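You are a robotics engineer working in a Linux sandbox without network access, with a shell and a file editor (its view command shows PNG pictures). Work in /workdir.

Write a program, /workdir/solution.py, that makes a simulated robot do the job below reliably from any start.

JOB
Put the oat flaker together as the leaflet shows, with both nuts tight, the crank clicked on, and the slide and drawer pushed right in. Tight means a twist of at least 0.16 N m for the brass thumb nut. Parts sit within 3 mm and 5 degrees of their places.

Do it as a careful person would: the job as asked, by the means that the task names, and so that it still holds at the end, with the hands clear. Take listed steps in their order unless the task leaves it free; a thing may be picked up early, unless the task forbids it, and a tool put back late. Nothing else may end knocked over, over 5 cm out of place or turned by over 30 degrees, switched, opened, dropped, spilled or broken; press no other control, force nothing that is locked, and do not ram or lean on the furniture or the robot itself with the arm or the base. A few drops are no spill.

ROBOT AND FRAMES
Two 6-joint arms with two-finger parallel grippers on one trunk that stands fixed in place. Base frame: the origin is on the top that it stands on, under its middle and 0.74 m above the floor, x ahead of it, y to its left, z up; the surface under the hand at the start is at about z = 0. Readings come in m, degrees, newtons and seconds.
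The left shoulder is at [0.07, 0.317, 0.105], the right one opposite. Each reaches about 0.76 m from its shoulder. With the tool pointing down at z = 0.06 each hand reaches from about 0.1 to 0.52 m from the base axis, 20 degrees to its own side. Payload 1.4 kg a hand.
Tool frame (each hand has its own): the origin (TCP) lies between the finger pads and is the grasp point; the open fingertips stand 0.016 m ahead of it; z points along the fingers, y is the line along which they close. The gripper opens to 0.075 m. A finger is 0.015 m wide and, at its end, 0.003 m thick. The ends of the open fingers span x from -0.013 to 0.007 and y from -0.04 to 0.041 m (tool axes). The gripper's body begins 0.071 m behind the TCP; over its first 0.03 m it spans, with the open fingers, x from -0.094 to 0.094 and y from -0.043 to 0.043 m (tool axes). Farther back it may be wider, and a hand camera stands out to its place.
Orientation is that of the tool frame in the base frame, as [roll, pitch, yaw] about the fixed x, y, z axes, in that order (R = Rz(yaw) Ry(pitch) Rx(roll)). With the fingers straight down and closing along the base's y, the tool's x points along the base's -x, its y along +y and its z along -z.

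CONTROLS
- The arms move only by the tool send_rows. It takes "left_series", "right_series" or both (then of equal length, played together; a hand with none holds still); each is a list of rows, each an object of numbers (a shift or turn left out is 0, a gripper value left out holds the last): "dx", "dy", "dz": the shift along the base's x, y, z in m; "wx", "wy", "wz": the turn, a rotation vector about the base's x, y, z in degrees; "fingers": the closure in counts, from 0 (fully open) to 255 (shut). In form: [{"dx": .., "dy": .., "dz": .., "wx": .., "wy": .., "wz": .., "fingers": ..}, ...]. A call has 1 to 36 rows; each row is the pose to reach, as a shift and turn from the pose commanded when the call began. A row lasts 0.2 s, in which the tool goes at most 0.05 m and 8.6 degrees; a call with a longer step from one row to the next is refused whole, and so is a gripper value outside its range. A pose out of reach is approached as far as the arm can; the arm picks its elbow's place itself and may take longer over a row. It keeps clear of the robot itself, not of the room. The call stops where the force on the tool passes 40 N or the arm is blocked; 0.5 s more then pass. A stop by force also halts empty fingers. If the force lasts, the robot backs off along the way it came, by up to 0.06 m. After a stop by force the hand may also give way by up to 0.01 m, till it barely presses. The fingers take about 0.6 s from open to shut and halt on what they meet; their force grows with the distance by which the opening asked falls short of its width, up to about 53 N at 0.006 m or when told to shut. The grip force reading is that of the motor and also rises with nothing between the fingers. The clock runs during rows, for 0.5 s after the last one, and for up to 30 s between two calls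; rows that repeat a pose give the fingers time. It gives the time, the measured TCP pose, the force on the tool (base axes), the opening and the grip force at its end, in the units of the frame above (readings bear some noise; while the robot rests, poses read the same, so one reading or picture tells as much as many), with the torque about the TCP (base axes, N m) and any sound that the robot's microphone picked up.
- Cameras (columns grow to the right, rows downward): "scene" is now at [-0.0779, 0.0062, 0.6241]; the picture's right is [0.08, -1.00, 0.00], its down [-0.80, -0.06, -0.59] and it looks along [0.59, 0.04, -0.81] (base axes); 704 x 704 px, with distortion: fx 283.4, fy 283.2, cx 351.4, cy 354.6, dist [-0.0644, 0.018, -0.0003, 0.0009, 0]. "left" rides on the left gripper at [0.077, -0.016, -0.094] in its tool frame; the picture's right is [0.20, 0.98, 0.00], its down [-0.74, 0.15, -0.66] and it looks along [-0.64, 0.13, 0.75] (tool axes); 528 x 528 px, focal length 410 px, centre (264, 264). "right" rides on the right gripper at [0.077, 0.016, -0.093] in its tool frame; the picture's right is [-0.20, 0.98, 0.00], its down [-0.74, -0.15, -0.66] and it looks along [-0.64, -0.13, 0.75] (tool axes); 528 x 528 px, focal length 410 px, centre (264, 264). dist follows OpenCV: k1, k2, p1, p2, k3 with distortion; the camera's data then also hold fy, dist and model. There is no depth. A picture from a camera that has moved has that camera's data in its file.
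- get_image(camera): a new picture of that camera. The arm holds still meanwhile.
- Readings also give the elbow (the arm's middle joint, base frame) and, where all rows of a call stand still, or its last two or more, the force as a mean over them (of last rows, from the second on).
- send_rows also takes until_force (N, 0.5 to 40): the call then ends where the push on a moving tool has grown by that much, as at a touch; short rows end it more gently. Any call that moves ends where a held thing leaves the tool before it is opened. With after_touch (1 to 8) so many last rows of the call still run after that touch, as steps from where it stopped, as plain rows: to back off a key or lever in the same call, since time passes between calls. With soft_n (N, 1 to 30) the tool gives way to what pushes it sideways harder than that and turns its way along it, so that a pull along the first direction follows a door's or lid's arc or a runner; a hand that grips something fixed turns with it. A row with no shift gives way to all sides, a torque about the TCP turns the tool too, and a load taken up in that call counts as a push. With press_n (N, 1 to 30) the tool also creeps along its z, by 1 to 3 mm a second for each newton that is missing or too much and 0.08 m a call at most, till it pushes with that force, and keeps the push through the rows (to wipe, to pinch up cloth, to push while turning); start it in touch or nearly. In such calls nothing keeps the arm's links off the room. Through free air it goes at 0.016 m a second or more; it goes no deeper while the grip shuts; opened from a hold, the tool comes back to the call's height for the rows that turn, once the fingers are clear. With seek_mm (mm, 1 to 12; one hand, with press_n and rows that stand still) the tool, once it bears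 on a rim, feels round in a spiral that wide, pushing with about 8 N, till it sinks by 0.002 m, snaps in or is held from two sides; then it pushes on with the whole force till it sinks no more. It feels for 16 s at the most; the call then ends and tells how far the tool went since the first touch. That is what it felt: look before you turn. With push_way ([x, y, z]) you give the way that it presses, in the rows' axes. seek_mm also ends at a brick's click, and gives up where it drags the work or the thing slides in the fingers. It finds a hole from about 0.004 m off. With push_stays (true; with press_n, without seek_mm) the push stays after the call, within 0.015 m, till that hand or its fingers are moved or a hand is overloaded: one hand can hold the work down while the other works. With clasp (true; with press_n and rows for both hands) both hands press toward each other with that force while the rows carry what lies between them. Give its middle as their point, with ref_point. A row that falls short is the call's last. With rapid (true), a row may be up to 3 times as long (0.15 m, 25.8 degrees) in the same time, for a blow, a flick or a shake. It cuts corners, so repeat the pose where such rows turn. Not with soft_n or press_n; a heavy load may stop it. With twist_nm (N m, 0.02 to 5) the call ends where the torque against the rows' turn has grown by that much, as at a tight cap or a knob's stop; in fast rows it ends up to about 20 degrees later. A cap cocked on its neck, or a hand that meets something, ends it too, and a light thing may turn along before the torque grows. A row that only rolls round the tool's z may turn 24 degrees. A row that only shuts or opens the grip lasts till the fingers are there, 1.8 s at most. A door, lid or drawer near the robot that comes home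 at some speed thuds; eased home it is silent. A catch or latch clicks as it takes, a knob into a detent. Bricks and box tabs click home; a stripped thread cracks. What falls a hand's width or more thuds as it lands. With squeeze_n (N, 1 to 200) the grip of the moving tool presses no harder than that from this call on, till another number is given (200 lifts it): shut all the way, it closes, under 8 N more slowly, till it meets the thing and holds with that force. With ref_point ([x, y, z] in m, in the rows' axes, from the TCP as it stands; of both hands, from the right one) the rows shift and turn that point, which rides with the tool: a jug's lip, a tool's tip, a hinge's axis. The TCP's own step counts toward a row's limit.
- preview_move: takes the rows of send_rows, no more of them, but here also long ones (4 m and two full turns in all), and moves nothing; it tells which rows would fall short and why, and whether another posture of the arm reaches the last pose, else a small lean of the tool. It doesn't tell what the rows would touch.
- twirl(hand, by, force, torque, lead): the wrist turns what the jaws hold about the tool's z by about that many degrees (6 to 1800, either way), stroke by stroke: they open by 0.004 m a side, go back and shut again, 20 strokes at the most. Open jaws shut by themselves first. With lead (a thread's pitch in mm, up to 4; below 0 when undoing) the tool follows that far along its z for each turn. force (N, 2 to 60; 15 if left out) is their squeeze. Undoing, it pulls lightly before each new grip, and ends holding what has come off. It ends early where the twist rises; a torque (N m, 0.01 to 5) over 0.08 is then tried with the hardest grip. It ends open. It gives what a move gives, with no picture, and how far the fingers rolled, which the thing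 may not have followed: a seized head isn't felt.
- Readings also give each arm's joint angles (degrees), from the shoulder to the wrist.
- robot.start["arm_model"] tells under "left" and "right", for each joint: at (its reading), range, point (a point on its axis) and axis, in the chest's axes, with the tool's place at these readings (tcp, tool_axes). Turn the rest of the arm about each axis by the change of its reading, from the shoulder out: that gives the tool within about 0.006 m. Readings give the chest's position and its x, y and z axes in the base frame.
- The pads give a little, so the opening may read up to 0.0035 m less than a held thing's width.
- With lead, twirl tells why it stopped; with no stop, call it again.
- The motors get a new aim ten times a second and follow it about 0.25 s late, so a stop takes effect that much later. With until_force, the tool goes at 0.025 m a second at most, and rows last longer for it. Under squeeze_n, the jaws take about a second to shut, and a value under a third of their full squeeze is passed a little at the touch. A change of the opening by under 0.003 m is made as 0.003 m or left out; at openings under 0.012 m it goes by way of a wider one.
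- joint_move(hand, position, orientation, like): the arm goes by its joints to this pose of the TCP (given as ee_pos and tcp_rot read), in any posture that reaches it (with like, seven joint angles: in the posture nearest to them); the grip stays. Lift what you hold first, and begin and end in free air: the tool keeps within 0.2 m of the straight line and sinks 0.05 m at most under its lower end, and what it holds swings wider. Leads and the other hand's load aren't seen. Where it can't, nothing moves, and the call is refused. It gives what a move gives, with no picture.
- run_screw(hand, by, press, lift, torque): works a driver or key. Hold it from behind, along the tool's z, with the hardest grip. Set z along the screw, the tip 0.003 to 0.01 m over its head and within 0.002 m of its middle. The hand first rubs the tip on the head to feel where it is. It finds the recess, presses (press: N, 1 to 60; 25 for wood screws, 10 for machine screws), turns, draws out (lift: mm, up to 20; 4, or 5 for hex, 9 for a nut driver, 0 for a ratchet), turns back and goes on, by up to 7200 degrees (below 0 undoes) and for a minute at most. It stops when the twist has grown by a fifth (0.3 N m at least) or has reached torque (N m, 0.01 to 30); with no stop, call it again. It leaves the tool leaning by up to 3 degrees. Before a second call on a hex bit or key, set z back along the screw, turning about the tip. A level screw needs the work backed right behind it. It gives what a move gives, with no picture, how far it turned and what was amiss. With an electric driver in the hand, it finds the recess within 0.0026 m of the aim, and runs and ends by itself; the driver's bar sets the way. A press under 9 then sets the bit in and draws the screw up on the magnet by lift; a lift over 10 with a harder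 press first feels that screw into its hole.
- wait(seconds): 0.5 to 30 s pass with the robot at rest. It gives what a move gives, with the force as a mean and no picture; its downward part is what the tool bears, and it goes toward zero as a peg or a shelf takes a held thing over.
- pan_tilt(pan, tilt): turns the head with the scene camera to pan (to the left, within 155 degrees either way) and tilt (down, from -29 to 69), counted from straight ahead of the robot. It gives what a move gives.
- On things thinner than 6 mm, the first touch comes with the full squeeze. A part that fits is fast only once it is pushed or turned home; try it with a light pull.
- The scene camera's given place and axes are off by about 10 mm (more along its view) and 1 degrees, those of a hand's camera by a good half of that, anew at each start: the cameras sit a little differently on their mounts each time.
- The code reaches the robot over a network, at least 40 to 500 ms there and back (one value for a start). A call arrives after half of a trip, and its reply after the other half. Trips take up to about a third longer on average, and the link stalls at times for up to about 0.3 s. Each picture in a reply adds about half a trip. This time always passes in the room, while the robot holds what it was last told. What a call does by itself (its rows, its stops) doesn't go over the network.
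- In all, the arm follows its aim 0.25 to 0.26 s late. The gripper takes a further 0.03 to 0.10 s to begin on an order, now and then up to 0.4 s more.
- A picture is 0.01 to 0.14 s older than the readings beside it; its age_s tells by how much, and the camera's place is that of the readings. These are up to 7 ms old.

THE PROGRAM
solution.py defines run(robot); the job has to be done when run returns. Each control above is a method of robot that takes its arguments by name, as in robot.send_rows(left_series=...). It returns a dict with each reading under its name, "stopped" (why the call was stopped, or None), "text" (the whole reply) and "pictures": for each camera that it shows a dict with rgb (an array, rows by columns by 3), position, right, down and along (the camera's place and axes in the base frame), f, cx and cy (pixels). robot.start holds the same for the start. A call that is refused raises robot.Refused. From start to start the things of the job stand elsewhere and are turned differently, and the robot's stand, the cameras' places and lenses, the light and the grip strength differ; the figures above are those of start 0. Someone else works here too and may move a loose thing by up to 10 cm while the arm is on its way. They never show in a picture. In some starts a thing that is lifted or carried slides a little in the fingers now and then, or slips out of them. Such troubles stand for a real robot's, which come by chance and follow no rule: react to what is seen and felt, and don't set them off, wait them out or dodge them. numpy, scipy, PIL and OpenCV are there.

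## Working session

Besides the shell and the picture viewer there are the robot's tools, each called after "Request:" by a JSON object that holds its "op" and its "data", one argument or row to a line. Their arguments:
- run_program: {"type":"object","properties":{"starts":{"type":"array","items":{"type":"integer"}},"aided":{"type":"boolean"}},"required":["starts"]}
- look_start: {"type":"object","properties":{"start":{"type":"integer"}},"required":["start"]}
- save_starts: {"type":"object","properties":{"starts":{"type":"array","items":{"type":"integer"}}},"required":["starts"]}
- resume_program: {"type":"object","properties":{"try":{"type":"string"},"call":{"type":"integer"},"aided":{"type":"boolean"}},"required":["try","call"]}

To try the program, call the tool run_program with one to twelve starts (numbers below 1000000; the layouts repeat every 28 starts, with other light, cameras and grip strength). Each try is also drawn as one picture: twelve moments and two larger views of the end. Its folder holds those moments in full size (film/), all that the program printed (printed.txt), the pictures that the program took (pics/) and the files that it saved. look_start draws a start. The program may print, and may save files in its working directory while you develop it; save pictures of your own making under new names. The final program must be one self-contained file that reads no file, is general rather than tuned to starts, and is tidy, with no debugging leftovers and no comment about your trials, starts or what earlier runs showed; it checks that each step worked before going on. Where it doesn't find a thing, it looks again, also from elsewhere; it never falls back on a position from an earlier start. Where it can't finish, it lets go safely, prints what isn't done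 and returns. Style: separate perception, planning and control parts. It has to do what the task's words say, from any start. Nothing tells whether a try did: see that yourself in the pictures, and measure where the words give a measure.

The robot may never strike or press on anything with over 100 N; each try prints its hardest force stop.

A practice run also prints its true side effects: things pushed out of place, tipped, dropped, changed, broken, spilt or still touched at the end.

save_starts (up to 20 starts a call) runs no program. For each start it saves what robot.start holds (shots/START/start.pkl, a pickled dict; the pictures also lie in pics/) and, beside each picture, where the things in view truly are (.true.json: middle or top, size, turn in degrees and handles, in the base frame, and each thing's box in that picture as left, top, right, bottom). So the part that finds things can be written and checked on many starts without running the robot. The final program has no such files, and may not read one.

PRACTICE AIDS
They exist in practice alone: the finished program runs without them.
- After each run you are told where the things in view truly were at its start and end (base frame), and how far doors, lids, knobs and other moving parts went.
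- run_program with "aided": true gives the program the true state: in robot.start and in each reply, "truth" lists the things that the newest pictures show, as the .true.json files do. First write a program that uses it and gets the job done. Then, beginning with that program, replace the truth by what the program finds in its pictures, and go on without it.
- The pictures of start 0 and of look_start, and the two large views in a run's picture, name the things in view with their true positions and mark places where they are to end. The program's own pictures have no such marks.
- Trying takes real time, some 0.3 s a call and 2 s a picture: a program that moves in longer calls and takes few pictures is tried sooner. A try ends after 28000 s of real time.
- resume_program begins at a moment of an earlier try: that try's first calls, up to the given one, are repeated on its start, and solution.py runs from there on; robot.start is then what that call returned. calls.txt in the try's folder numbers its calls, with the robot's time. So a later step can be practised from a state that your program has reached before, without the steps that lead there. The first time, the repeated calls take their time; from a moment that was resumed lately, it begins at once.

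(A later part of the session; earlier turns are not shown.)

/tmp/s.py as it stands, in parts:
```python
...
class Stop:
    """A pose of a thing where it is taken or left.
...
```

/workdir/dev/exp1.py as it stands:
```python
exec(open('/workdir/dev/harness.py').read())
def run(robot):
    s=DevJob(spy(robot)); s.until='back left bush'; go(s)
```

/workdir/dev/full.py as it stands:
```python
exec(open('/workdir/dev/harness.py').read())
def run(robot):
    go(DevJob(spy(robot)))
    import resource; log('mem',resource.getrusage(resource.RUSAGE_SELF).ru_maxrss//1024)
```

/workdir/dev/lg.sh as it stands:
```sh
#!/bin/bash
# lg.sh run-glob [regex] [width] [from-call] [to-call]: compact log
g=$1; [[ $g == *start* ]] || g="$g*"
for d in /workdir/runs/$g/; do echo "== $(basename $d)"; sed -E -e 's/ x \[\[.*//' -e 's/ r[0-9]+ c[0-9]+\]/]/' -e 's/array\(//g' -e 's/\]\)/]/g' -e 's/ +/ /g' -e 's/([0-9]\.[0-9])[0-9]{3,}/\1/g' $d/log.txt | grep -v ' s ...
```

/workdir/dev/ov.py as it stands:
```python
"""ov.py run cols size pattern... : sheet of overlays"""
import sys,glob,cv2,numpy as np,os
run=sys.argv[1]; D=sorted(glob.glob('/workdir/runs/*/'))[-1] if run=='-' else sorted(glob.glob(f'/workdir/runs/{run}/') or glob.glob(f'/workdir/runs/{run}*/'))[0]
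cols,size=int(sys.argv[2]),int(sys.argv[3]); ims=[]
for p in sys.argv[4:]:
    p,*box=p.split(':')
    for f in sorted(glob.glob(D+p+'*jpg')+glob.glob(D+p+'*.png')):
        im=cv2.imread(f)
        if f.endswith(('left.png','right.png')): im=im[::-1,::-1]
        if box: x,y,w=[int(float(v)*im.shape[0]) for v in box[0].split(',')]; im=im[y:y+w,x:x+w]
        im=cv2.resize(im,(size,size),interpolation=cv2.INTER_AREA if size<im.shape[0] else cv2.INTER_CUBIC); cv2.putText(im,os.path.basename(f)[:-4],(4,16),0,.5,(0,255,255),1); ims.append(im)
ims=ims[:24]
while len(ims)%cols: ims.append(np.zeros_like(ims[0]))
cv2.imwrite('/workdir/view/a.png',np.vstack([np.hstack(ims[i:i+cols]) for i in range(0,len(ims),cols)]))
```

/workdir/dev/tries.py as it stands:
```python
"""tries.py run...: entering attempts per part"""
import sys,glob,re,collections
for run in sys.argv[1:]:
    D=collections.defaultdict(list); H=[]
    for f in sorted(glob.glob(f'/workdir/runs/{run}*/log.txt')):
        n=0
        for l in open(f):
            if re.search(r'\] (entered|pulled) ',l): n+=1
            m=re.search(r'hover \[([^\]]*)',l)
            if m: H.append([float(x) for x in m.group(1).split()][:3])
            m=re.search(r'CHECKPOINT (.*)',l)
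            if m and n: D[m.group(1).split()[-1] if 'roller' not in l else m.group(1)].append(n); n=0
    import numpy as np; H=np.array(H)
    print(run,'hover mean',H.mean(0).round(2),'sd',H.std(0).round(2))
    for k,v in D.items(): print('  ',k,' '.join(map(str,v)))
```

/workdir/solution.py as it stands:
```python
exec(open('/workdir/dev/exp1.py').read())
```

```bash
cd /workdir; cp dev/full.py dev/exp1.py; cp -r src snap/s09; python3 dev/build.py /tmp/s.py | head -30
```

```text
undefined set()
unused defs set()
unused globals set()
set-only attrs set()
unused local align {'best'}
unused local resting {'_place'}
lines 2831 long [534, 636, 1074, 1342, 1390, 1428, 1826, 1894, 1904, 1925, 2105, 2293, 2334, 2516, 2532, 2720]
```

Request:
{"op": "run_program", "data": {
  "starts": [48,49,50,51,52,53,54,55]
}}

```text
start 48: the program ran to its end; ended at 1444 s after 807 calls; force stops 0; side effects: none; picture: runs/049_start48/film.png
truly, at the start (base frame, m): bronze bush middle [0.223, -0.116, 0.011], turned 156.0 degrees; bronze bush middle [0.119, 0.099, 0.011], turned -62.0 degrees; bronze bush middle [0.173, 0.0, 0.011], turned -38.0 degrees; bronze bush middle [0.49, -0.007, 0.011], turned 157.0 degrees; long roller middle [0.444, 0.191, 0.024], turned -169.0 degrees; short roller middle [0.504, 0.21, 0.024], turned 12.0 degrees; clear guard middle [0.236, 0.238, 0.035], turned -82.0 degrees; bearing clamp middle [0.318, 0.154, 0.012], turned 37.0 degrees; clear guard middle [0.283, 0.245, 0.035], turned -82.0 degrees; bearing clamp middle [0.376, 0.427, 0.012], turned 40.0 degrees; oat hopper middle [0.494, -0.135, 0.056], turned -156.0 degrees; feed slide middle [0.246, -0.352, 0.009], turned -37.0 degrees; hopper lid middle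 [0.478, -0.465, 0.02], turned 2.0 degrees; flake drawer middle [0.331, -0.506, 0.029], turned 171.0 degrees; brass thumb nut middle [0.215, -0.175, 0.008], turned -75.0 degrees; brass thumb nut middle [0.132, -0.142, 0.008], turned 37.0 degrees
truly, at the end (base frame, m): bronze bush middle [0.334, 0.001, 0.119], turned 90.0 degrees; long roller middle [0.334, -0.055, 0.118], turned 0.0 degrees; short roller middle [0.365, -0.05, 0.118], turned 0.0 degrees; clear guard middle [0.312, -0.05, 0.108], turned -90.0 degrees; bearing clamp middle [0.349, 0.001, 0.136], turned 90.0 degrees; bearing clamp middle [0.35, -0.1, 0.136], turned 89.0 degrees; oat hopper middle [0.35, -0.049, 0.188], turned -90.0 degrees; feed slide middle [0.339, -0.048, 0.167], turned -90.0 degrees; hopper lid middle [0.349, -0.048, 0.257], turned 90.0 degrees; flake drawer middle [0.33, -0.051, 0.047], turned -90.0 degrees; brass thumb nut middle [0.35, 0.001, 0.156], turned -66.0 degrees; flaker crank middle [0.335, -0.165, 0.081], turned 4.0 degrees
The flaker is put together.

start 49: the program ran to its end; ended at 1713 s after 1001 calls; force stops 0; side effects: none; picture: runs/049_start49/film.png
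truly, at the start (base frame, m): bronze bush middle [0.487, -0.014, 0.011], turned -85.0 degrees; bronze bush middle [0.24, 0.11, 0.011], turned 73.0 degrees; bronze bush middle [0.417, 0.467, 0.011], turned 54.0 degrees; long roller middle [0.432, 0.24, 0.024], turned 163.0 degrees; short roller middle [0.494, 0.228, 0.024], turned -17.0 degrees; clear guard middle [0.246, 0.376, 0.035], turned -60.0 degrees; bearing clamp middle [0.251, 0.516, 0.012], turned 118.0 degrees; clear guard middle [0.287, 0.4, 0.035], turned -60.0 degrees; bearing clamp middle [0.267, 0.193, 0.012], turned -168.0 degrees; oat hopper middle [0.545, -0.133, 0.056], turned -166.0 degrees; feed slide middle [0.329, -0.277, 0.009], turned 106.0 degrees; hopper lid middle [0.592, -0.349, 0.02], turned -12.0 degrees; flake drawer middle [0.23, -0.41, 0.029], turned -67.0 degrees; brass thumb nut middle [0.163, -0.032, 0.008], turned -28.0 degrees; brass thumb nut middle [0.191, -0.159, 0.008], turned -112.0 degrees; flaker crank middle [0.281, -0.168, 0.01], turned -25.0 degrees
truly, at the end (base frame, m): bronze bush middle [0.365, 0.051, 0.119], turned -90.0 degrees; bronze bush middle [0.334, -0.051, 0.119], turned 90.0 degrees; long roller middle [0.334, -0.005, 0.118], turned 0.0 degrees; short roller middle [0.365, 0.001, 0.118], turned 0.0 degrees; bearing clamp middle [0.349, -0.05, 0.136], turned 90.0 degrees; clear guard middle [0.312, 0.0, 0.108], turned -90.0 degrees; bearing clamp middle [0.349, 0.052, 0.136], turned -90.0 degrees; oat hopper middle [0.35, 0.001, 0.188], turned -90.0 degrees; feed slide middle [0.339, 0.0, 0.167], turned -90.0 degrees; hopper lid middle [0.349, 0.0, 0.257], turned 90.0 degrees; flake drawer middle [0.33, 0.001, 0.047], turned -90.0 degrees;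 brass thumb nut middle [0.35, 0.051, 0.156], turned -27.0 degrees; brass thumb nut middle [0.35, -0.051, 0.156], turned -108.0 degrees; flaker crank middle [0.335, -0.115, 0.081], turned 179.0 degrees; slotted block middle [0.264, 0.387, 0.009], turned -59.0 degrees; follower middle [0.275, -0.975, 0.02], turned -90.0 degrees
The flaker is put together.

start 50: the program ran to its end; ended at 1893 s after 1100 calls; force stops 0; side effects: none; picture: runs/049_start50/film.png
truly, at the start (base frame, m): bronze bush middle [0.203, -0.058, 0.011], turned -176.0 degrees; bronze bush middle [0.23, -0.005, 0.011], turned 175.0 degrees; bronze bush middle [0.247, 0.176, 0.011], turned -107.0 degrees; bronze bush middle [0.52, 0.221, 0.011], turned -124.0 degrees; long roller middle [0.381, 0.204, 0.024], turned 166.0 degrees; short roller middle [0.443, 0.194, 0.024], turned -14.0 degrees; clear guard middle [0.266, 0.352, 0.035], turned -102.0 degrees; bearing clamp middle [0.381, 0.401, 0.012], turned -144.0 degrees; clear guard middle [0.313, 0.343, 0.035], turned -102.0 degrees; oat hopper middle [0.542, -0.027, 0.056], turned -169.0 degrees; feed slide middle [0.394, -0.327, 0.009], turned 54.0 degrees; hopper lid middle [0.594, -0.292, 0.02], turned -117.0 degrees; flake drawer middle [0.189, -0.414, 0.029], turned -139.0 degrees; brass thumb nut middle [0.226, -0.117, 0.008], turned -152.0 degrees; brass thumb nut middle [0.243, -0.163, 0.008], turned 83.0 degrees; flaker crank middle [0.386, -0.181, 0.01], turned -6.0 degrees
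truly, at the end (base frame, m): long roller middle [0.335, -0.005, 0.119], turned 0.0 degrees; short roller middle [0.365, 0.0, 0.118], turned 0.0 degrees; clear guard middle [0.312, 0.0, 0.108], turned 90.0 degrees; bearing clamp middle [0.349, 0.052, 0.136], turned -90.0 degrees; bearing clamp middle [0.35, -0.051, 0.136], turned -90.0 degrees; oat hopper middle [0.35, 0.0, 0.188], turned -90.0 degrees; feed slide middle [0.338, -0.001, 0.167], turned -90.0 degrees; hopper lid middle [0.35, 0.0, 0.257], turned -90.0 degrees; flake drawer middle [0.33, -0.001, 0.047], turned -90.0 degrees; brass thumb nut middle [0.35, 0.051, 0.156], turned -145.0 degrees; brass thumb nut middle [0.35, -0.051, 0.156], turned 47.0 degrees; flaker crank middle [0.335, -0.115, 0.081], turned 171.0 degrees; slotted block middle [0.287, 0.347, 0.009], turned -102.0 degrees; follower middle [0.275, -0.975, 0.02], turned -90.0 degrees
The flaker is put together.

start 51: the program ran to its end; ended at 1654 s after 953 calls; force stops 0; side effects: none; picture: runs/049_start51/film.png
truly, at the start (base frame, m): bronze bush middle [0.232, -0.108, 0.011], turned -114.0 degrees; long roller middle [0.391, 0.301, 0.024], turned -176.0 degrees; short roller middle [0.453, 0.312, 0.024], turned 5.0 degrees; clear guard middle [0.207, 0.338, 0.035], turned -98.0 degrees; clear guard middle [0.254, 0.331, 0.035], turned -98.0 degrees; oat hopper middle [0.56, -0.113, 0.056], turned -63.0 degrees; feed slide middle [0.432, -0.241, 0.009], turned -84.0 degrees; hopper lid middle [0.429, -0.383, 0.02], turned 76.0 degrees; flake drawer middle [0.254, -0.376, 0.029], turned -161.0 degrees; brass thumb nut middle [0.151, -0.005, 0.008], turned -178.0 degrees; brass thumb nut middle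 [0.065, -0.066, 0.008], turned 72.0 degrees; flaker crank middle [0.342, -0.135, 0.01], turned -5.0 degrees; roller rest middle [0.422, 0.31, 0.012], turned -85.0 degrees; slotted block middle [0.23, 0.334, 0.009], turned -98.0 degrees; leaflet middle [0.628, 0.382, 0.133], turned -89.0 degrees; noodle bowl middle [0.66, -0.48, 0.043], turned -90.0 degrees
truly, at the end (base frame, m): bronze bush middle [0.365, 0.101, 0.119], turned -90.0 degrees; bronze bush middle [0.334, -0.001, 0.119], turned 90.0 degrees; bronze bush middle [0.366, -0.001, 0.119], turned 90.0 degrees; long roller middle [0.334, 0.045, 0.118], turned 0.0 degrees; short roller middle [0.365, 0.05, 0.119], turned 0.0 degrees; clear guard middle [0.312, 0.05, 0.108], turned 90.0 degrees; bearing clamp middle [0.35, 0.0, 0.136], turned 91.0 degrees; bearing clamp middle [0.349, 0.101, 0.136], turned 90.0 degrees; oat hopper middle [0.35, 0.051, 0.188], turned -90.0 degrees; feed slide middle [0.339, 0.05, 0.167], turned -90.0 degrees; hopper lid middle [0.349, 0.05, 0.257], turned 180.0 degrees; flake drawer middle [0.329, 0.05, 0.047], turned -89.0 degrees; brass thumb nut middle [0.35, 0.101, 0.156], turned -166.0 degrees; brass thumb nut middle [0.35, -0.001, 0.156], turned -10.0 degrees; flaker crank middle [0.334, -0.065, 0.081], turned 2.0 degrees; follower middle [0.275, -0.925, 0.02], turned -90.0 degrees
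The flaker is put together.

start 52: the program ran to its end; ended at 1314 s after 788 calls; force stops 0; side effects: none; picture: runs/049_start52/film.png
truly, at the start (base frame, m): bronze bush middle [0.147, 0.086, 0.011], turned 61.0 degrees; bronze bush middle [0.176, 0.234, 0.011], turned -120.0 degrees; bronze bush middle [0.207, -0.001, 0.011], turned 134.0 degrees; bronze bush middle [0.496, 0.136, 0.011], turned -130.0 degrees; long roller middle [0.391, 0.359, 0.024], turned -163.0 degrees; short roller middle [0.449, 0.383, 0.024], turned 17.0 degrees; clear guard middle [0.166, 0.454, 0.035], turned -98.0 degrees; clear guard middle [0.214, 0.447, 0.035], turned -98.0 degrees; bearing clamp middle [0.308, 0.55, 0.012], turned -88.0 degrees; oat hopper middle [0.625, 0.095, 0.056], turned 168.0 degrees; feed slide middle [0.423, -0.182, 0.009], turned -14.0 degrees; hopper lid middle [0.639, -0.176, 0.02], turned -29.0 degrees; flake drawer middle [0.36, -0.321, 0.029], turned -60.0 degrees; brass thumb nut middle [0.221, 0.103, 0.008], turned -40.0 degrees; brass thumb nut middle [0.234, -0.157, 0.008], turned -100.0 degrees; flaker crank middle [0.364, -0.067, 0.01], turned 0.0 degrees
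truly, at the end (base frame, m): bronze bush middle [0.334, 0.049, 0.119], turned -90.0 degrees; bronze bush middle [0.365, 0.049, 0.119], turned -90.0 degrees; long roller middle [0.334, 0.094, 0.118], turned 0.0 degrees; short roller middle [0.365, 0.1, 0.118], turned 0.0 degrees; clear guard middle [0.312, 0.1, 0.108], turned 90.0 degrees; bearing clamp middle [0.35, 0.049, 0.136], turned 90.0 degrees; bearing clamp middle [0.35, 0.151, 0.136], turned -90.0 degrees; oat hopper middle [0.349, 0.099, 0.188], turned -90.0 degrees; feed slide middle [0.338, 0.099, 0.167], turned -90.0 degrees; hopper lid middle [0.348, 0.099, 0.257], turned 0.0 degrees; flake drawer middle [0.33, 0.101, 0.047], turned -90.0 degrees; brass thumb nut middle [0.35, 0.151, 0.156], turned -37.0 degrees; brass thumb nut middle [0.35, 0.049, 0.156], turned -86.0 degrees; flaker crank middle [0.334, -0.015, 0.081], turned 2.0 degrees; slotted block middle [0.187, 0.45, 0.009], turned -97.0 degrees
The flaker is put together.

start 53: the program ran to its end; ended at 1738 s after 884 calls; force stops 0; side effects: none; picture: runs/049_start53/film.png
truly, at the start (base frame, m): bronze bush middle [0.248, -0.048, 0.011], turned -43.0 degrees; bronze bush middle [0.115, 0.147, 0.011], turned 42.0 degrees; bronze bush middle [0.14, 0.034, 0.011], turned 1.0 degrees; long roller middle [0.423, 0.258, 0.024], turned -153.0 degrees; short roller middle [0.476, 0.292, 0.024], turned 27.0 degrees; clear guard middle [0.344, 0.461, 0.035], turned -121.0 degrees; bearing clamp middle [0.262, 0.221, 0.012], turned -49.0 degrees; clear guard middle [0.385, 0.436, 0.035], turned -121.0 degrees; bearing clamp middle [0.186, 0.489, 0.012], turned -28.0 degrees; oat hopper middle [0.621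, -0.088, 0.056], turned 6.0 degrees; feed slide middle [0.295, -0.215, 0.009], turned 73.0 degrees; hopper lid middle [0.587, -0.289, 0.02], turned -69.0 degrees; flake drawer middle [0.39, -0.369, 0.029], turned 77.0 degrees; brass thumb nut middle [0.216, -0.119, 0.008], turned 106.0 degrees; brass thumb nut middle [0.138, -0.163, 0.008], turned 23.0 degrees; flaker crank middle [0.332, -0.12, 0.01], turned -5.0 degrees
truly, at the end (base frame, m): bronze bush middle [0.335, -0.001, 0.119], turned -89.0 degrees; long roller middle [0.335, 0.045, 0.118], turned 1.0 degrees; short roller middle [0.365, 0.051, 0.119], turned 0.0 degrees; clear guard middle [0.312, 0.05, 0.108], turned 90.0 degrees; bearing clamp middle [0.349, 0.101, 0.136], turned -90.0 degrees; bearing clamp middle [0.35, -0.001, 0.136], turned -90.0 degrees; oat hopper middle [0.35, 0.049, 0.188], turned -90.0 degrees; feed slide middle [0.339, 0.048, 0.167], turned -90.0 degrees; hopper lid middle [0.35, 0.048, 0.257], turned 0.0 degrees; flake drawer middle [0.33, 0.049, 0.047], turned -90.0 degrees; brass thumb nut middle [0.35, 0.101, 0.156], turned 116.0 degrees; brass thumb nut middle [0.35, -0.001, 0.156], turned 24.0 degrees; flaker crank middle [0.336, -0.065, 0.081], turned 2.0 degrees; follower middle [0.275, -0.925, 0.02], turned -90.0 degrees; slotted block middle [0.362, 0.449, 0.009], turned -121.0 degrees
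The flaker is put together.

start 54: the program ran to its end; ended at 1854 s after 984 calls; force stops 0; side effects: none; picture: runs/049_start54/film.png
truly, at the start (base frame, m): bronze bush middle [0.226, 0.059, 0.011], turned -57.0 degrees; bronze bush middle [0.484, 0.429, 0.011], turned 124.0 degrees; bronze bush middle [0.475, -0.043, 0.011], turned 42.0 degrees; bronze bush middle [0.116, -0.108, 0.011], turned 48.0 degrees; long roller middle [0.407, 0.265, 0.024], turned 155.0 degrees; short roller middle [0.466, 0.244, 0.024], turned -25.0 degrees; clear guard middle [0.251, 0.233, 0.035], turned -67.0 degrees; bearing clamp middle [0.125, 0.183, 0.012], turned -15.0 degrees; clear guard middle [0.295, 0.252, 0.035], turned -67.0 degrees; bearing clamp middle [0.286, 0.417, 0.012], turned 124.0 degrees; oat hopper middle [0.565, -0.153, 0.056], turned -165.0 degrees; feed slide middle [0.323, -0.259, 0.009], turned -84.0 degrees; hopper lid middle [0.462, -0.449, 0.02], turned 107.0 degrees; flake drawer middle [0.205, -0.414, 0.029], turned -61.0 degrees; brass thumb nut middle [0.307, -0.154, 0.008], turned -99.0 degrees; brass thumb nut middle [0.187, -0.244, 0.008], turned 19.0 degrees
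truly, at the end (base frame, m): bronze bush middle [0.335, 0.051, 0.119], turned 90.0 degrees; long roller middle [0.335, -0.006, 0.118], turned 0.0 degrees; short roller middle [0.365, 0.0, 0.118], turned 0.0 degrees; bearing clamp middle [0.349, 0.051, 0.136], turned -90.0 degrees; clear guard middle [0.312, 0.0, 0.108], turned -90.0 degrees; bearing clamp middle [0.35, -0.051, 0.136], turned 90.0 degrees; oat hopper middle [0.351, -0.001, 0.188], turned -90.0 degrees; feed slide middle [0.339, -0.001, 0.167], turned -90.0 degrees; hopper lid middle [0.351, 0.0, 0.257], turned -180.0 degrees; flake drawer middle [0.33, -0.001, 0.047], turned -90.0 degrees; brass thumb nut middle [0.35, 0.051, 0.156], turned -80.0 degrees; flaker crank middle [0.334, -0.115, 0.081], turned 160.0 degrees; follower middle [0.275, -0.975, 0.02], turned -90.0 degrees
The flaker is put together.

start 55: the program ran to its end; ended at 1817 s after 857 calls; force stops 0; side effects: none; picture: runs/049_start55/film.png
truly, at the start (base frame, m): bronze bush middle [0.328, 0.031, 0.011], turned -128.0 degrees; bronze bush middle [0.234, 0.314, 0.011], turned 21.0 degrees; bronze bush middle [0.263, 0.152, 0.011], turned -111.0 degrees; bronze bush middle [0.495, 0.372, 0.011], turned 51.0 degrees; long roller middle [0.437, 0.149, 0.024], turned -166.0 degrees; short roller middle [0.497, 0.17, 0.024], turned 14.0 degrees; clear guard middle [0.219, 0.236, 0.035], turned -96.0 degrees; bearing clamp middle [0.307, 0.344, 0.012], turned -153.0 degrees; clear guard middle [0.267, 0.231, 0.035], turned -96.0 degrees; bearing clamp middle [0.501, 0.448, 0.012], turned 128.0 degrees; oat hopper middle [0.569, -0.158, 0.056], turned 173.0 degrees; feed slide middle [0.241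, -0.339, 0.009], turned 170.0 degrees; hopper lid middle [0.468, -0.385, 0.02], turned 98.0 degrees; flake drawer middle [0.162, -0.478, 0.029], turned -11.0 degrees; brass thumb nut middle [0.257, -0.214, 0.008], turned -62.0 degrees; brass thumb nut middle [0.217, -0.162, 0.008], turned 125.0 degrees
truly, at the end (base frame, m): bronze bush middle [0.366, -0.049, 0.119], turned -90.0 degrees; bronze bush middle [0.335, -0.049, 0.119], turned -90.0 degrees; long roller middle [0.334, -0.105, 0.118], turned 0.0 degrees; short roller middle [0.366, -0.1, 0.118], turned 0.0 degrees; clear guard middle [0.312, -0.1, 0.108], turned -90.0 degrees; bearing clamp middle [0.35, -0.049, 0.136], turned -90.0 degrees; bearing clamp middle [0.35, -0.151, 0.136], turned 90.0 degrees; oat hopper middle [0.349, -0.1, 0.188], turned -90.0 degrees; feed slide middle [0.338, -0.099, 0.167], turned -90.0 degrees; hopper lid middle [0.349, -0.1, 0.257], turned -180.0 degrees; flake drawer middle [0.33, -0.099, 0.047], turned -90.0 degrees; brass thumb nut middle [0.35, -0.049, 0.156], turned 109.0 degrees; flaker crank middle [0.334, -0.215, 0.081], turned 179.0 degrees
The flaker is put together.
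```

```bash
cd /workdir; N=14 dev/lg.sh 049 'TROUBLE|stopped|ODD|preview|no path|shove' 150; python3 dev/tries.py 049
```

```text
== 049_start48
[645 1169s] ODD send_rows {'heard': 'snap'}
== 049_start49
[110 170s] TROUBLE back right bush the bush is not where it lay
[186 322s] shove bush [426.4 -49.14 10.55] [ -0. -60. 0.] left [-0.29 -0.5 -0.82]
[731 1294s] TROUBLE crank the crank is not in its place
[746 1328s] call send_rows {} stopped: stopped in row 3 (right hand): the held thing left the tool; the commanded pose is now the measured one | stopp
[746 1328s] TROUBLE crank an arm was stopped: stopped in row 3 (right hand): the held thing left the tool; the commanded pose is now the measured one
[794 1404s] ODD send_rows {'heard': 'snap'}
[856 1499s] TROUBLE slide the hand cannot get at the slide
== 049_start50
[441 715s] TROUBLE right nut the nut is not where it lay
[594 1043s] ODD send_rows {'heard': 'snap'}
[640 1097s] no path right 0
[640 1097s] TROUBLE slide the right arm has no way there
[672 1140s] no path right 0
[672 1140s] TROUBLE slide the right arm has no way there
[672 1140s] no path right 0
[688 1158s] no path right 0
[688 1158s] TROUBLE slide the right arm has no way there
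[704 1175s] no path right 0
[704 1175s] TROUBLE slide the right arm has no way there
[720 1192s] no path right 0
[720 1192s] TROUBLE slide the right arm has no way there
[759 1267s] no path left 0
== 049_start51
[76 125s] call send_rows {} stopped: stopped in row 3 (left hand): the held thing left the tool; the commanded pose is now the measured one | stopped 
[90 150s] TROUBLE back left bush the bush sits badly
[98 164s] TROUBLE back left bush the bush is not in its place
[377 598s] TROUBLE back guard the guard does not go in
[592 1013s] preview 15 right (row 15: the arm would meet the robot's body; short by 0.004 m and 0.0 degrees; no clear posture rea
[592 1013s] no path right 0.02
[740 1329s] ODD send_rows {'heard': 'snap'}
[857 1506s] preview 16 right (row 14: the arm would meet the robot's body; short by 0.008 m and 1.0 degrees; no clear posture rea
[858 1506s] preview 16 right (row 14: the arm would meet the robot's body; short by 0.006 m and 1.0 degrees; no clear posture rea
== 049_start52
[558 937s] ODD send_rows {'heard': 'snap'}
[703 1166s] TROUBLE drawer the hand cannot get at the drawer
== 049_start53
[181 320s] preview 16 left (row 13: the arm would meet the other arm; short by 0.004 m and 6.0 degrees; no clear posture reache
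[289 493s] TROUBLE back guard the guard sits badly
[655 1347s] ODD send_rows {'heard': 'snap'}
== 049_start54
[133 259s] TROUBLE front left bush no hand can take the bush
[170 320s] TROUBLE front right bush the bush is not where it lay
[387 695s] TROUBLE front guard the guard does not go in
[405 723s] preview 25 left (row 22: the arm would meet the robot's body; short by 0.006 m and 1.0 degrees; no clear posture rea
[406 723s] preview 26 left (row 24: the arm would meet the robot's body; short by 0.014 m and 2.0 degrees; no clear posture rea
[406 723s] no path left 0.04
[410 731s] preview 33 right (row 31: the arm would meet the robot's body; short by 0.004 m and 0.0 degrees; no clear posture rea
[411 731s] preview 35 right (row 33: the arm would meet the robot's body; short by 0.006 m and 1.0 degrees; no clear posture rea
[411 731s] no path right 0.04
[412 731s] preview 33 right (row 31: the arm would meet the robot's body; short by 0.006 m and 1.0 degrees; no clear posture rea
[413 731s] preview 34 right (row 32: the arm would meet the robot's body; short by 0.006 m and 1.0 degrees; no clear posture rea
[415 731s] no path left 0.02
[718 1393s] ODD send_rows {'heard': 'snap'}
[766 1469s] TROUBLE hopper the hopper sits badly
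== 049_start55
[667 1432s] ODD send_rows {'heard': 'snap'}
[793 1698s] preview 16 right (row 15: the arm would meet the other arm; short by 0.01 m and 1.0 degrees; no clear posture reaches
[797 1702s] preview 16 right (row 11: the arm would meet the other arm; short by 0.005 m and 2.0 degrees; no clear posture reache
049 hover mean [-0.35  0.54 -1.99] sd [1.25 1.34 2.13]
   bush 1 1 1 1 1 1 1 1 1 1 1 1 1 1 1 2 1 1 1 1 1 1 1 3 1 2 3 1 2 1 1 1
   short roller 1 1 1 1 1 1 1 1
   long roller 1 1 1 2 1 2 1 1
   guard 1 2 7 1 1 3 15 1 1 1 1 1 2 13 1 2
   clamp 1 1 1 1 1 1 1 1 1 1 1 1 1 1 1 1
   nut 1 8 5 1 1 1 2 1 2 2 1 1 1 1 1 2
   crank 1 2 1 1 1 1 1 4
   hopper 1 1 1 2 1 2 2 1
   slide 1 1 1 1 1 2 1 1
   drawer 1 1 1 1 1 1 1 1
   lid 1 2 1 1 1 1 1 1
```

View /workdir/runs/049_start54/film.png

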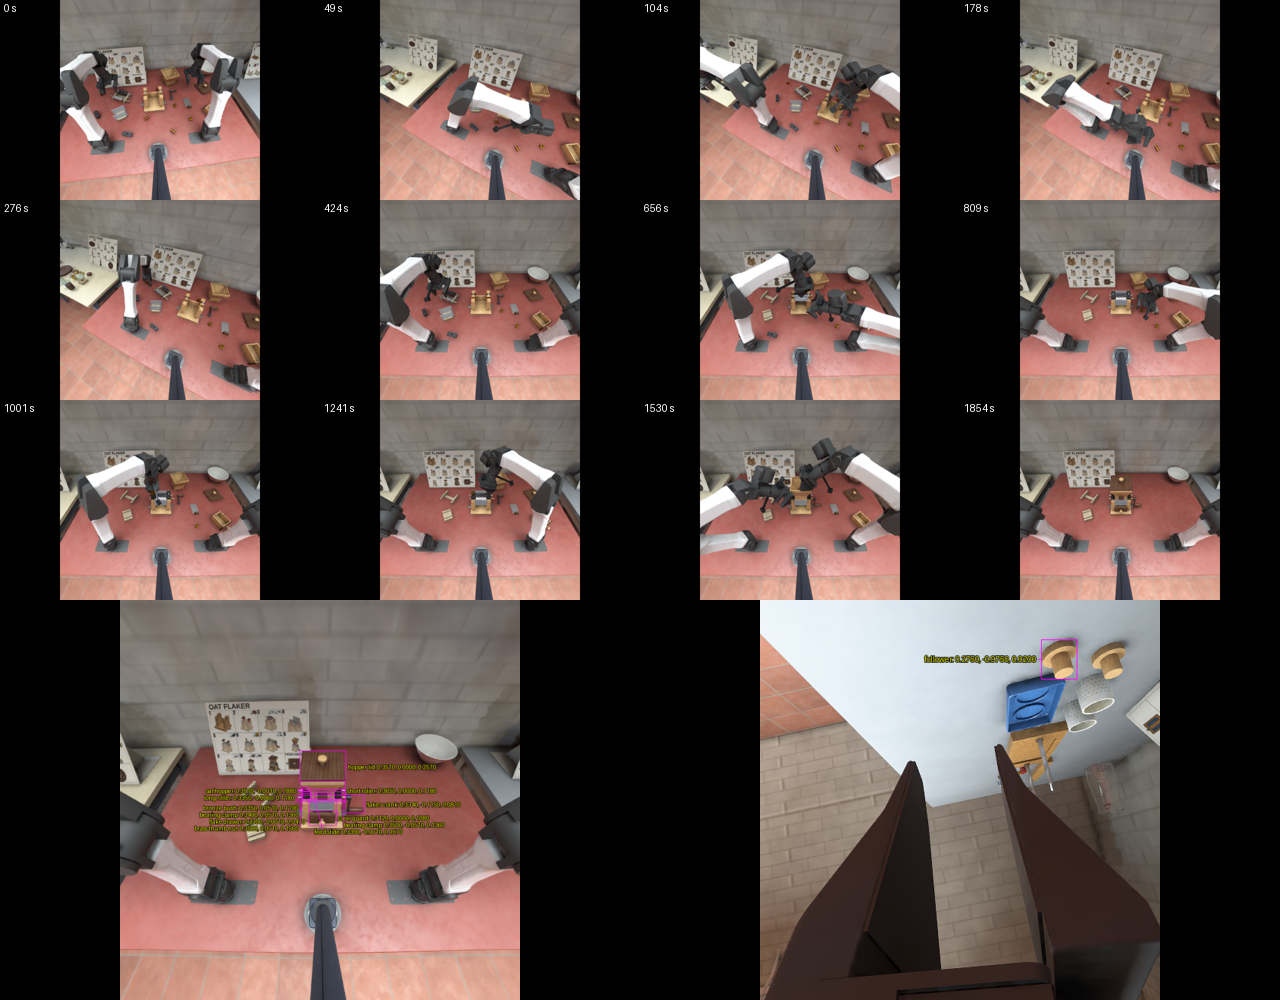

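```bash
cd /workdir; cp -r src snap/s10; N=24 dev/lg.sh 049_start51 'moves|hover|entered|TROUBLE|closed' 140 310 345;  N=10 dev/lg.sh 049_start51 'moves|hover|entered|TROUBLE|closed|error' 140 374 400; N=12 dev/lg.sh 049_start54 'moves|hover|entered|TROUBLE|closed' 140 310 350; N=14 dev/lg.sh 049_start53 'moves|hover|entered|TROUBLE|closed|error|sunk' 140 255 300
```

```text
== 049_start51
[316 494s] hover [-0.96 1.19 -2.65 0.2 0.36 -0.11]
[317 498s] entered 0 short 16.8 [-0.67 -0.3 16.02 -1.14 -1.61 0.18] [-1.9 1.1 3.7]
[320 502s] hover [ 0.54 3.49 -3.06 0.15 0.45 0.24]
[321 506s] entered 1 short 16.3 [ 0.04 -0.04 15.83 -0.66 -1.53 0.05] [-3.2 0.6 3.4]
[329 517s] hover [ 0.06 2.43 -4.38 0.3 0.49 0.06]
[330 521s] entered 2 short 15.9 [-0.6 -0.19 15.4 -0.74 -1.33 0.03] [-0.8 -0.3 5.2]
[334 525s] hover [ 0.51 2.23 -4.46 0.4 0.74 0.06]
[335 530s] entered 3 short 15.8 [ 0.24 -1.46 15.15 -0.89 -1.68 -0.13] [-3.8 0.8 2.7]
[339 533s] hover [-0.87 2.59 -3.48 0.41 0.49 -0.13]
[340 538s] entered 4 short 16.5 [-1.02 -2.13 15.55 -1.28 -1.62 0.12] [-3.1 0.9 2. ]
[344 541s] hover [ 1.07 3.87 -2.4 0.56 0.45 0.32]
[345 546s] entered 5 short 15.0 [ 0.2 -0.81 14.63 -0.57 -1.97 0.02] [-2.1 0.1 3.8]
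== 049_start51
[374 590s] hover [ 0.73 3.75 -3.16 0.21 0.38 0.13]
[375 595s] entered 11 short 15.2 [-0.68 0.38 14.79 -0.53 -1.25 0.19] [-3.1 1. 3.7]
[377 598s] TROUBLE back guard the guard does not go in
[385 607s] hover [-0.94 1.23 0.16 -0.2 0.21 -0.19]
[386 611s] entered 0 short 15.2 [-0.12 -0.47 15.9 -0.87 -1.88 0.17] [-1.3 1. 4.6]
[389 614s] hover [ 0.44 3.02 -2.49 -0.02 0.34 0.12]
[390 618s] entered 1 short 14.6 [-0.64 0.44 15.48 -1.01 -1.53 0.16] [-3.6 0.6 2.9]
[398 629s] hover [ 0.5 2.57 -5.64 3. 0.62 0.93]
[399 634s] entered 2 short 2.2 [ 0.05 -0.59 2.3 -0.17 -0.38 -0.11] [-3. 0. -2.1]
== 049_start54
[314 568s] moves guard [305.74 247.56 34.99] [('left', 16, [-0.01, -0.34, -0.94], [317.77, -2.94])]
[319 574s] closed 2.9 3.8 [ 0.19 0.27 -1.3 -0.15 0.03 -0.14] [ 0.4 -0.5 0.7]
[326 582s] hover [-2.93 0.05 -1.03 0.12 0.42 -0.11]
[327 586s] entered 0 short 14.0 [-2.48 -0.45 15.19 -1.49 -1.14 0.24] [-2.4 2. 3.3]
[330 590s] hover [-2.64 -0.05 -1.76 0.29 0.49 -0.1 ]
[331 595s] entered 1 short 14.4 [-2.21 3.44 14.74 -0.46 -0.9 0.36] [-2.7 1.3 3.2]
[339 606s] hover [-3.24 -0.46 -2.06 0.03 0.45 -0.37]
[340 611s] entered 2 short 14.2 [-1.78 -1.05 15.28 -1.33 -1.2 0.18] [-2.6 0.4 3.5]
[344 615s] hover [-2.64 0.81 -1.12 0.33 0.23 -0.08]
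[345 620s] entered 3 short 14.7 [-2.64 3.53 15.19 -0.67 -1.04 0.33] [-1.5 1.5 5.8]
[349 624s] hover [-2.69 -0.41 -3.01 0.44 0.34 0.03]
[350 629s] entered 4 short 14.1 [-2.37 2.45 14.76 -0.79 -0.97 0.2 ] [-3.6 2.5 2.8]
== 049_start53
[255 442s] sunk 4 short 1.9 [ 0.1 -0.72 2.32 -0.75 -0.17 -1.62] [-2.4 4.9 -1.1]
[260 448s] error long roller [-0.08 0.11 1.23 0.14 0.07 -0.09]
[267 458s] moves guard [386.85 434.81 35. ] [('left', 12, [ 0. , -0.5 , -0.87], [392.13, 48.88])]
[272 468s] closed 3.1 3.8 [-1.44 -0.15 0.63 -0.08 -0.09 -0. ] [-0.5 1. 1.8]
[279 478s] hover [-1.15 1.44 -2.61 -0.18 0.24 0.07]
[280 482s] entered 0 short 2.7 [-0.32 -3.03 2.3 -0.55 -0.26 -0.33] [-3.1 1.2 -2.2]
[281 485s] sunk 1.5 short -0.4 [-0.07 -2.88 -0.79 -0.53 0.03 -0.32] [ 2.8 -2. 2.6]
[285 488s] error guard [ 0.26 -3.38 -1.45 -1.52 0.2 -0.42]
[289 493s] error guard [ 1.63 -1.41 -1.77 -0.89 -0.3 -0.87]
[289 493s] TROUBLE back guard the guard sits badly
[292 496s] error guard [ 1.55 -1.81 -1.1 -0.78 -0.84 -0.58]
[295 500s] moves guard [344.72 460.1 35.01] [('left', 18, [ 0. , -0.34, -0.94], [315.83, 48.65])]
[300 509s] closed 3.1 3.8 [ 0.71 -0.39 0.58 -0.13 -0.1 0.02] [0.5 0. 3. ]
```

```bash
cd /workdir; python3 dev/ov.py 049_start51 3 520 o0316 o0329; cp view/a.png view/b.png; python3 dev/ov.py 049_start54 3 520 o0326 o0339; python3 -c "
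import cv2,numpy as np
a=cv2.imread('/workdir/view/a.png')[:520]; b=cv2.imread('/workdir/view/b.png')[:520]; cv2.imwrite('/workdir/view/a.png',np.vstack([b,a]))"; N=3 dev/lg.sh 049_start51 'moves' 140 300 320; grep -E '^\[(326|330|339|344) .* sag' runs/049_start54/log.txt | cut -c1-150; grep -E '^\[(316|320|329|334) .* sag' runs/049_start51/log.txt | cut -c1-150; sed -n 95,149p src/g_perception.py
```

```text
== 049_start51
[304 475s] moves guard [257. 331.77 35. ] [('left', 12, [ 0.01, -0.5 , -0.87], [396.29, 52.41])]
[326 582s r559 c47] sag [-0.25  0.23 -0.22  0.45  0.18 -0.23] [-0.    0.27  0.26  0.67  0.21 -0.12]
[330 590s r569 c47] sag [-0.21  0.1   0.02  0.33  0.11 -0.23] [-0.    0.27  0.26  0.67  0.21 -0.12]
[339 606s r589 c49] sag [-0.25  0.03  0.19  0.12  0.24 -0.34] [-0.    0.27  0.26  0.67  0.21 -0.12]
[344 615s r601 c50] sag [-0.21 -0.09  0.22  0.24  0.02 -0.04] [-0.    0.27  0.26  0.67  0.21 -0.12]
[316 494s r477 c50] sag [0.24 0.19 0.15 0.21 0.01 0.14] [-0.    0.28  0.26  0.65  0.17 -0.12]
[320 502s r487 c50] sag [ 0.37 -0.01  0.52 -0.06  0.34  0.22] [-0.    0.28  0.26  0.64  0.17 -0.12]
[329 517s r506 c51] sag [ 0.32 -0.01  0.62 -0.15  0.16  0.16] [-0.    0.28  0.26  0.64  0.17 -0.12]
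[334 525s r518 c51] sag [0.45 0.48 0.05 0.32 0.34 0.22] [-0.    0.28  0.26  0.65  0.18 -0.12]
        for _, T in slide_search(picture, base.shape, guesses, 24, 6, hiding_shapes(world, picture, base), 3):
            arm.correction = difference(fits[0].tools[arm], base.pose @ inverse(arm.camera @ T))
            fits.append(Adjustment(world, [picture], {}, anchors, (8, 6, 4, 3, 2, 2)))
    best = max(fits, key=lambda fit: fit.merit(base)).accept()
    picture.pose = arm.pose @ arm.camera
    if best.support[base] < 0.6 or len(anchors) > 1: show(best, "align")  #D


def spun(thing, yaw, offset=(0, 0, 0)):
    """A thing's pose after a turn about the upright through its middle, and a shift."""
    return pose(thing.middle + offset) @ turn(Z, yaw) @ pose(-thing.middle) @ thing.place


def table_guesses(world, picture, thing, yaws, reach, keep=4):
    """Poses on the table, within the reach of where a thing is believed to lie, that suit the picture."""
    eye, back, height = picture.pose[:3, 3], inverse(picture.pose), thing.middle[2]
    distance = norm(thing.middle - eye)
    away = unit((thing.middle - eye) * [1, 1, 0])
    step = 4 * distance ** 2 / (picture.f * thing.shape.radius)
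    steps = np.arange(-(reach // step), reach // step + 1) * step
    guesses = [back @ spun(thing, yaw, away * d) for yaw in yaws for d in steps]
    window = min(reach * picture.f / distance + 8, 150)
    found = []
    for _, T in slide_search(picture, thing.shape, guesses, window, 5, hiding_shapes(world, picture, thing), 4 * keep):
        T = picture.pose @ T
        ray = apply(T, thing.shape.middle) - eye
        spot = eye + ray * (height - eye[2]) / min(ray[2], -1e-3)
        place = spun(thing, yaw_of(T @ inverse(thing.place)), spot - thing.middle)
        new = all(norm(difference(place, other) * [1, 1, 1, 0, 0, 0.0004]) > 0.003 for other in found)
        if new and not world.taken(spot, thing):
            found.append(place)
    return found[:keep]


def find_on_table(world, picture, thing, reach, most=180):
    """The best fit of a thing on the table, near where it is believed to lie and turned by so much at the most; or None."""
    believed, middle, guesses, trials = thing.place, thing.middle, [], []
    for thing.place in [thing.kind.at(middle, 0, lying) for lying in thing.kind.lying] if thing.tumbled else [believed]:
        guesses += table_guesses(world, picture, thing, thing.kind.yaws(thing.place, min(7.5, most), most), reach)
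    for thing.place in guesses:
        trials.append(Adjustment(world, [picture], {thing: ON_TABLE}, reaches=(12, 9, 6, 4, 3, 2, 2)))
    thing.place = believed
    return max(trials, key=lambda trial: trial.rank(thing), default=None)


def find_again(world, picture, thing):
    """The best fit of a thing on the table whose pose is known to within some millimetres."""
    fits = [Adjustment(world, [picture], {thing: ON_TABLE / 4}, reaches=(24, 10, 5, 3, 2, 2)),
            find_on_table(world, picture, thing, 0.01, 5)]
    return max(filter(None, fits), key=lambda fit: fit.rank(thing) - 8 * norm(fit.moved(thing)))


def slips(picture, thing, spreads):
    """Steps by which a held thing may have drooped under its weight, or slid as its hand's picture suggests."""
    camera, middle = thing.holder.camera, apply(thing.grip, thing.shape.middle)
```

View /workdir/view/a.png

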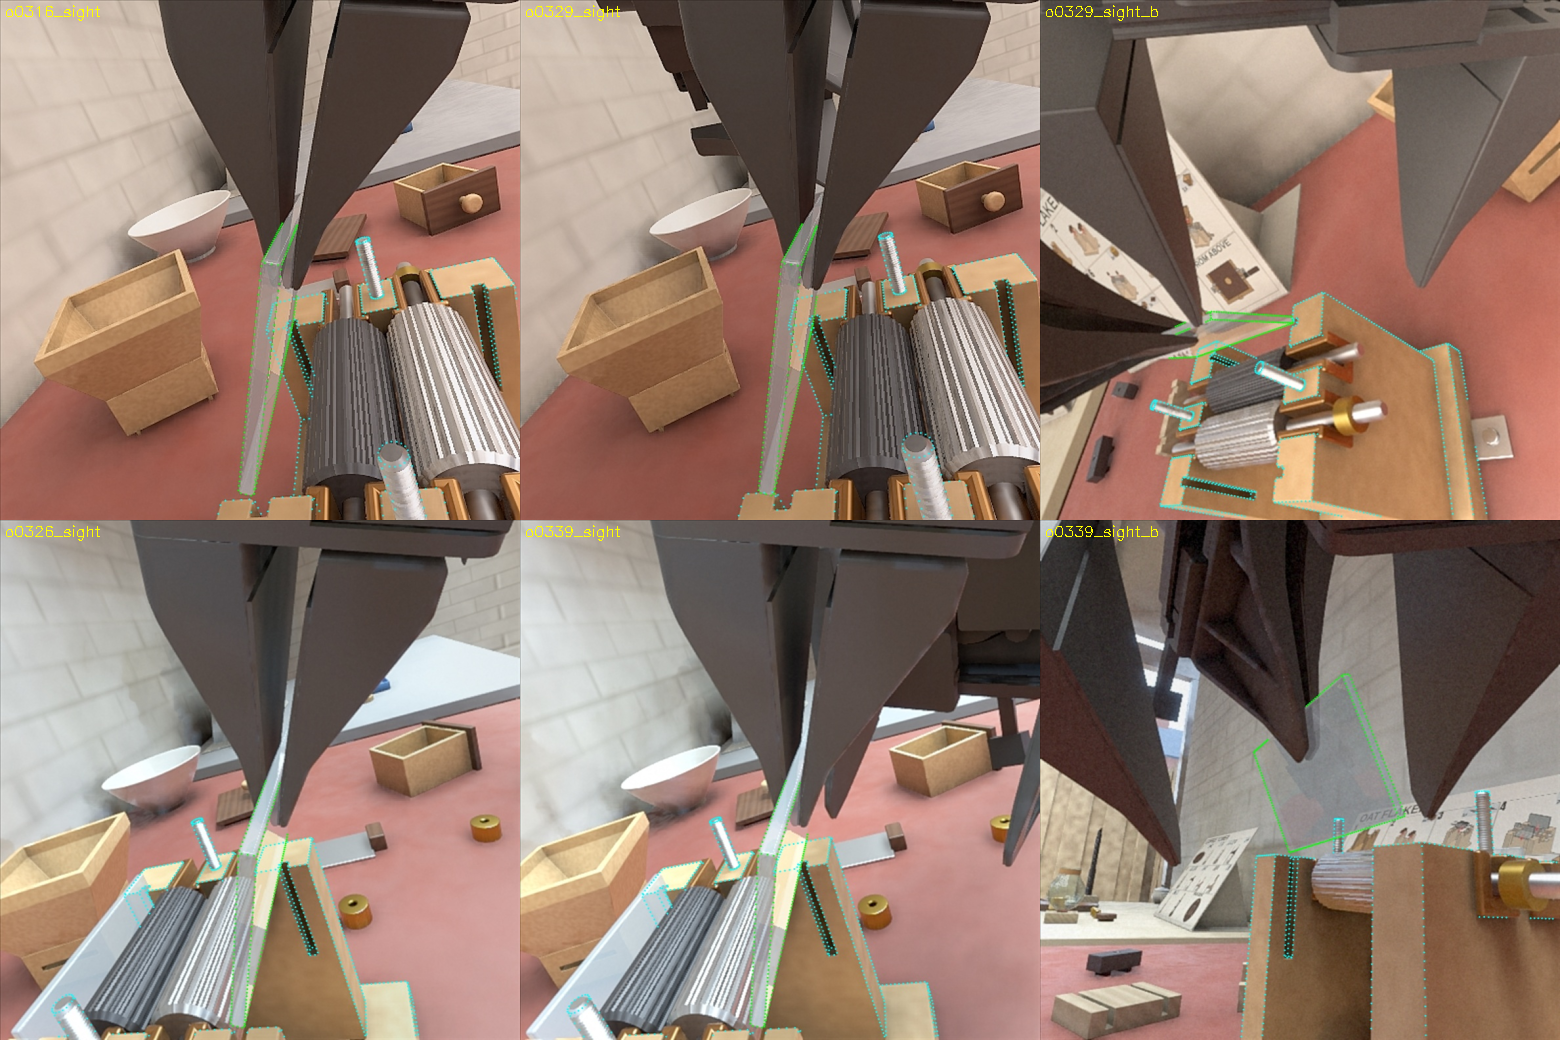

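```bash
cd /workdir; N=30 dev/lg.sh 049_start50 'moves|TROUBLE|no path|CHECK' 190 615 800; N=32 dev/lg.sh 049_start49 'moves|TROUBLE|hover|entered|sunk|push|error|closed|inspect' 150 705 750
```

```text
== 049_start50
[627 1080s] CHECKPOINT hopper
[633 1089s] moves slide [ 381.26 -333.4 8.59] [('right', 13, [ 0., 0., -1.], [148. , 48.96]), ('left', 6, [ 0.5 , -0.01, -0.87], [260.71, -1.78])]
[640 1097s] no path right 0
[640 1097s] TROUBLE slide the right arm has no way there
[649 1110s] moves slide [ 381.04 -420.77 8.6 ] [('right', 13, [ 0., 0., -1.], [ 360. , -288.65]), ('right', 6, [ 0.5 , -0.01, -0.87], [260.71, -1.78])]
[665 1129s] moves slide [ 363.04 -318.32 8.59] [('right', 6, [ 0.5 , -0.01, -0.87], [260.71, -1.78])]
[672 1140s] no path right 0
[672 1140s] TROUBLE slide the right arm has no way there
[672 1140s] no path right 0
[681 1151s] moves slide [ 385.76 -421.72 8.6 ] [('right', 12, [ 0., 0., -1.], [131.04, 32. ]), ('left', 6, [ 0.5 , -0.01, -0.87], [260.71, -1.78])]
[688 1158s] no path right 0
[688 1158s] TROUBLE slide the right arm has no way there
[697 1168s] moves slide [ 380.98 -419.94 8.6 ] [('right', 14, [-0.12, 0.12, -0.98], [137.83, 42.17]), ('left', 6, [ 0.5 , -0.01, -0.87], [260.71, -1.78])]
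[704 1175s] no path right 0
[704 1175s] TROUBLE slide the right arm has no way there
[713 1186s] moves slide [ 362.87 -319.83 8.6 ] [('right', 6, [ 0.5 , -0.01, -0.87], [260.71, -1.78])]
[720 1192s] no path right 0
[720 1192s] TROUBLE slide the right arm has no way there
[731 1216s] moves slide [160.52 22.54 8.6 ] [('right', 12, [ 0., 0., -1.], [131.04, 32. ]), ('left', 6, [ 0.5 , -0.01, -0.87], [260.71, -1.78])]
[752 1258s] moves slide [157.08 20.73 8.6 ] [('left', 6, [ 0.5 , -0.01, -0.87], [260.71, -1.78])]
[759 1267s] no path left 0
[759 1267s] TROUBLE slide the left arm has no way there
== 049_start49
[707 1249s] hover [ 1.43 -2. -0.66 0.14 -0.13 -0.22]
[708 1252s] entered 0 short 2.2 [ 0.23 -2.16 0.77 -0.22 -0.21 -0.15] [ 0.8 -1.9 0.5]
[709 1253s] sunk 1.5 short 7.6 [ 2.05 -7.63 -2.83 -1.12 0.92 -2.06] [-1.6 -8.5 1.7]
[710 1255s] sunk 3 short 7.8 [ 2.16 -7.76 -2.63 -1.4 0.56 -1.89] [-2.9 -7.1 0.5]
[711 1257s] sunk 3 short 7.3 [ 1.86 -7.28 -2.78 -1.82 0.72 -1.91] [-4. -5.8 -0.1]
[712 1259s] sunk 4 short 7.2 [ 1.91 -7.16 -3.71 -1.62 0.82 -1.93] [-4.9 -3.6 0. ]
[713 1261s] sunk 4 short 7.0 [ 1.91 -7.04 -3.91 -1.52 0.6 -2.04] [-3.4 -3.7 -1.3]
[714 1264s] sunk 4 short 6.9 [ 2.17 -6.87 -4.38 -1.71 0.38 -1.89] [-4.5 -2. -1.8]
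[718 1270s] push 4 [ 0.69 -7.36 -2.39 -2.23 0.98 -1.77] [-4. -9.9 2.2]
[722 1274s] fit inspect crank 0.25/131 frame 0.88/80
[726 1280s] fit inspect crank 0.25/326 frame 0.85/335
[731 1294s] fit inspect crank 0.36/307 frame 0.74/205
[731 1294s] TROUBLE crank the crank is not in its place
[740 1316s] moves crank [ 398.72 -139.59 10. ] [('right', 58, [ 0.24, 0.84, -0.49], [119.66, 36.71]), ('right', 144, [-0. , 0.86, -0.5 ], [328.23, -78
[745 1326s] closed 18.8 19.2 [-0.18 0.17 -0.25 0.09 0.11 0.31] [-0.3 -0.9 1. ]
[746 1328s] TROUBLE crank an arm was stopped: stopped in row 3 (right hand): the held thing left the tool; the commanded pose is now the measured one
```

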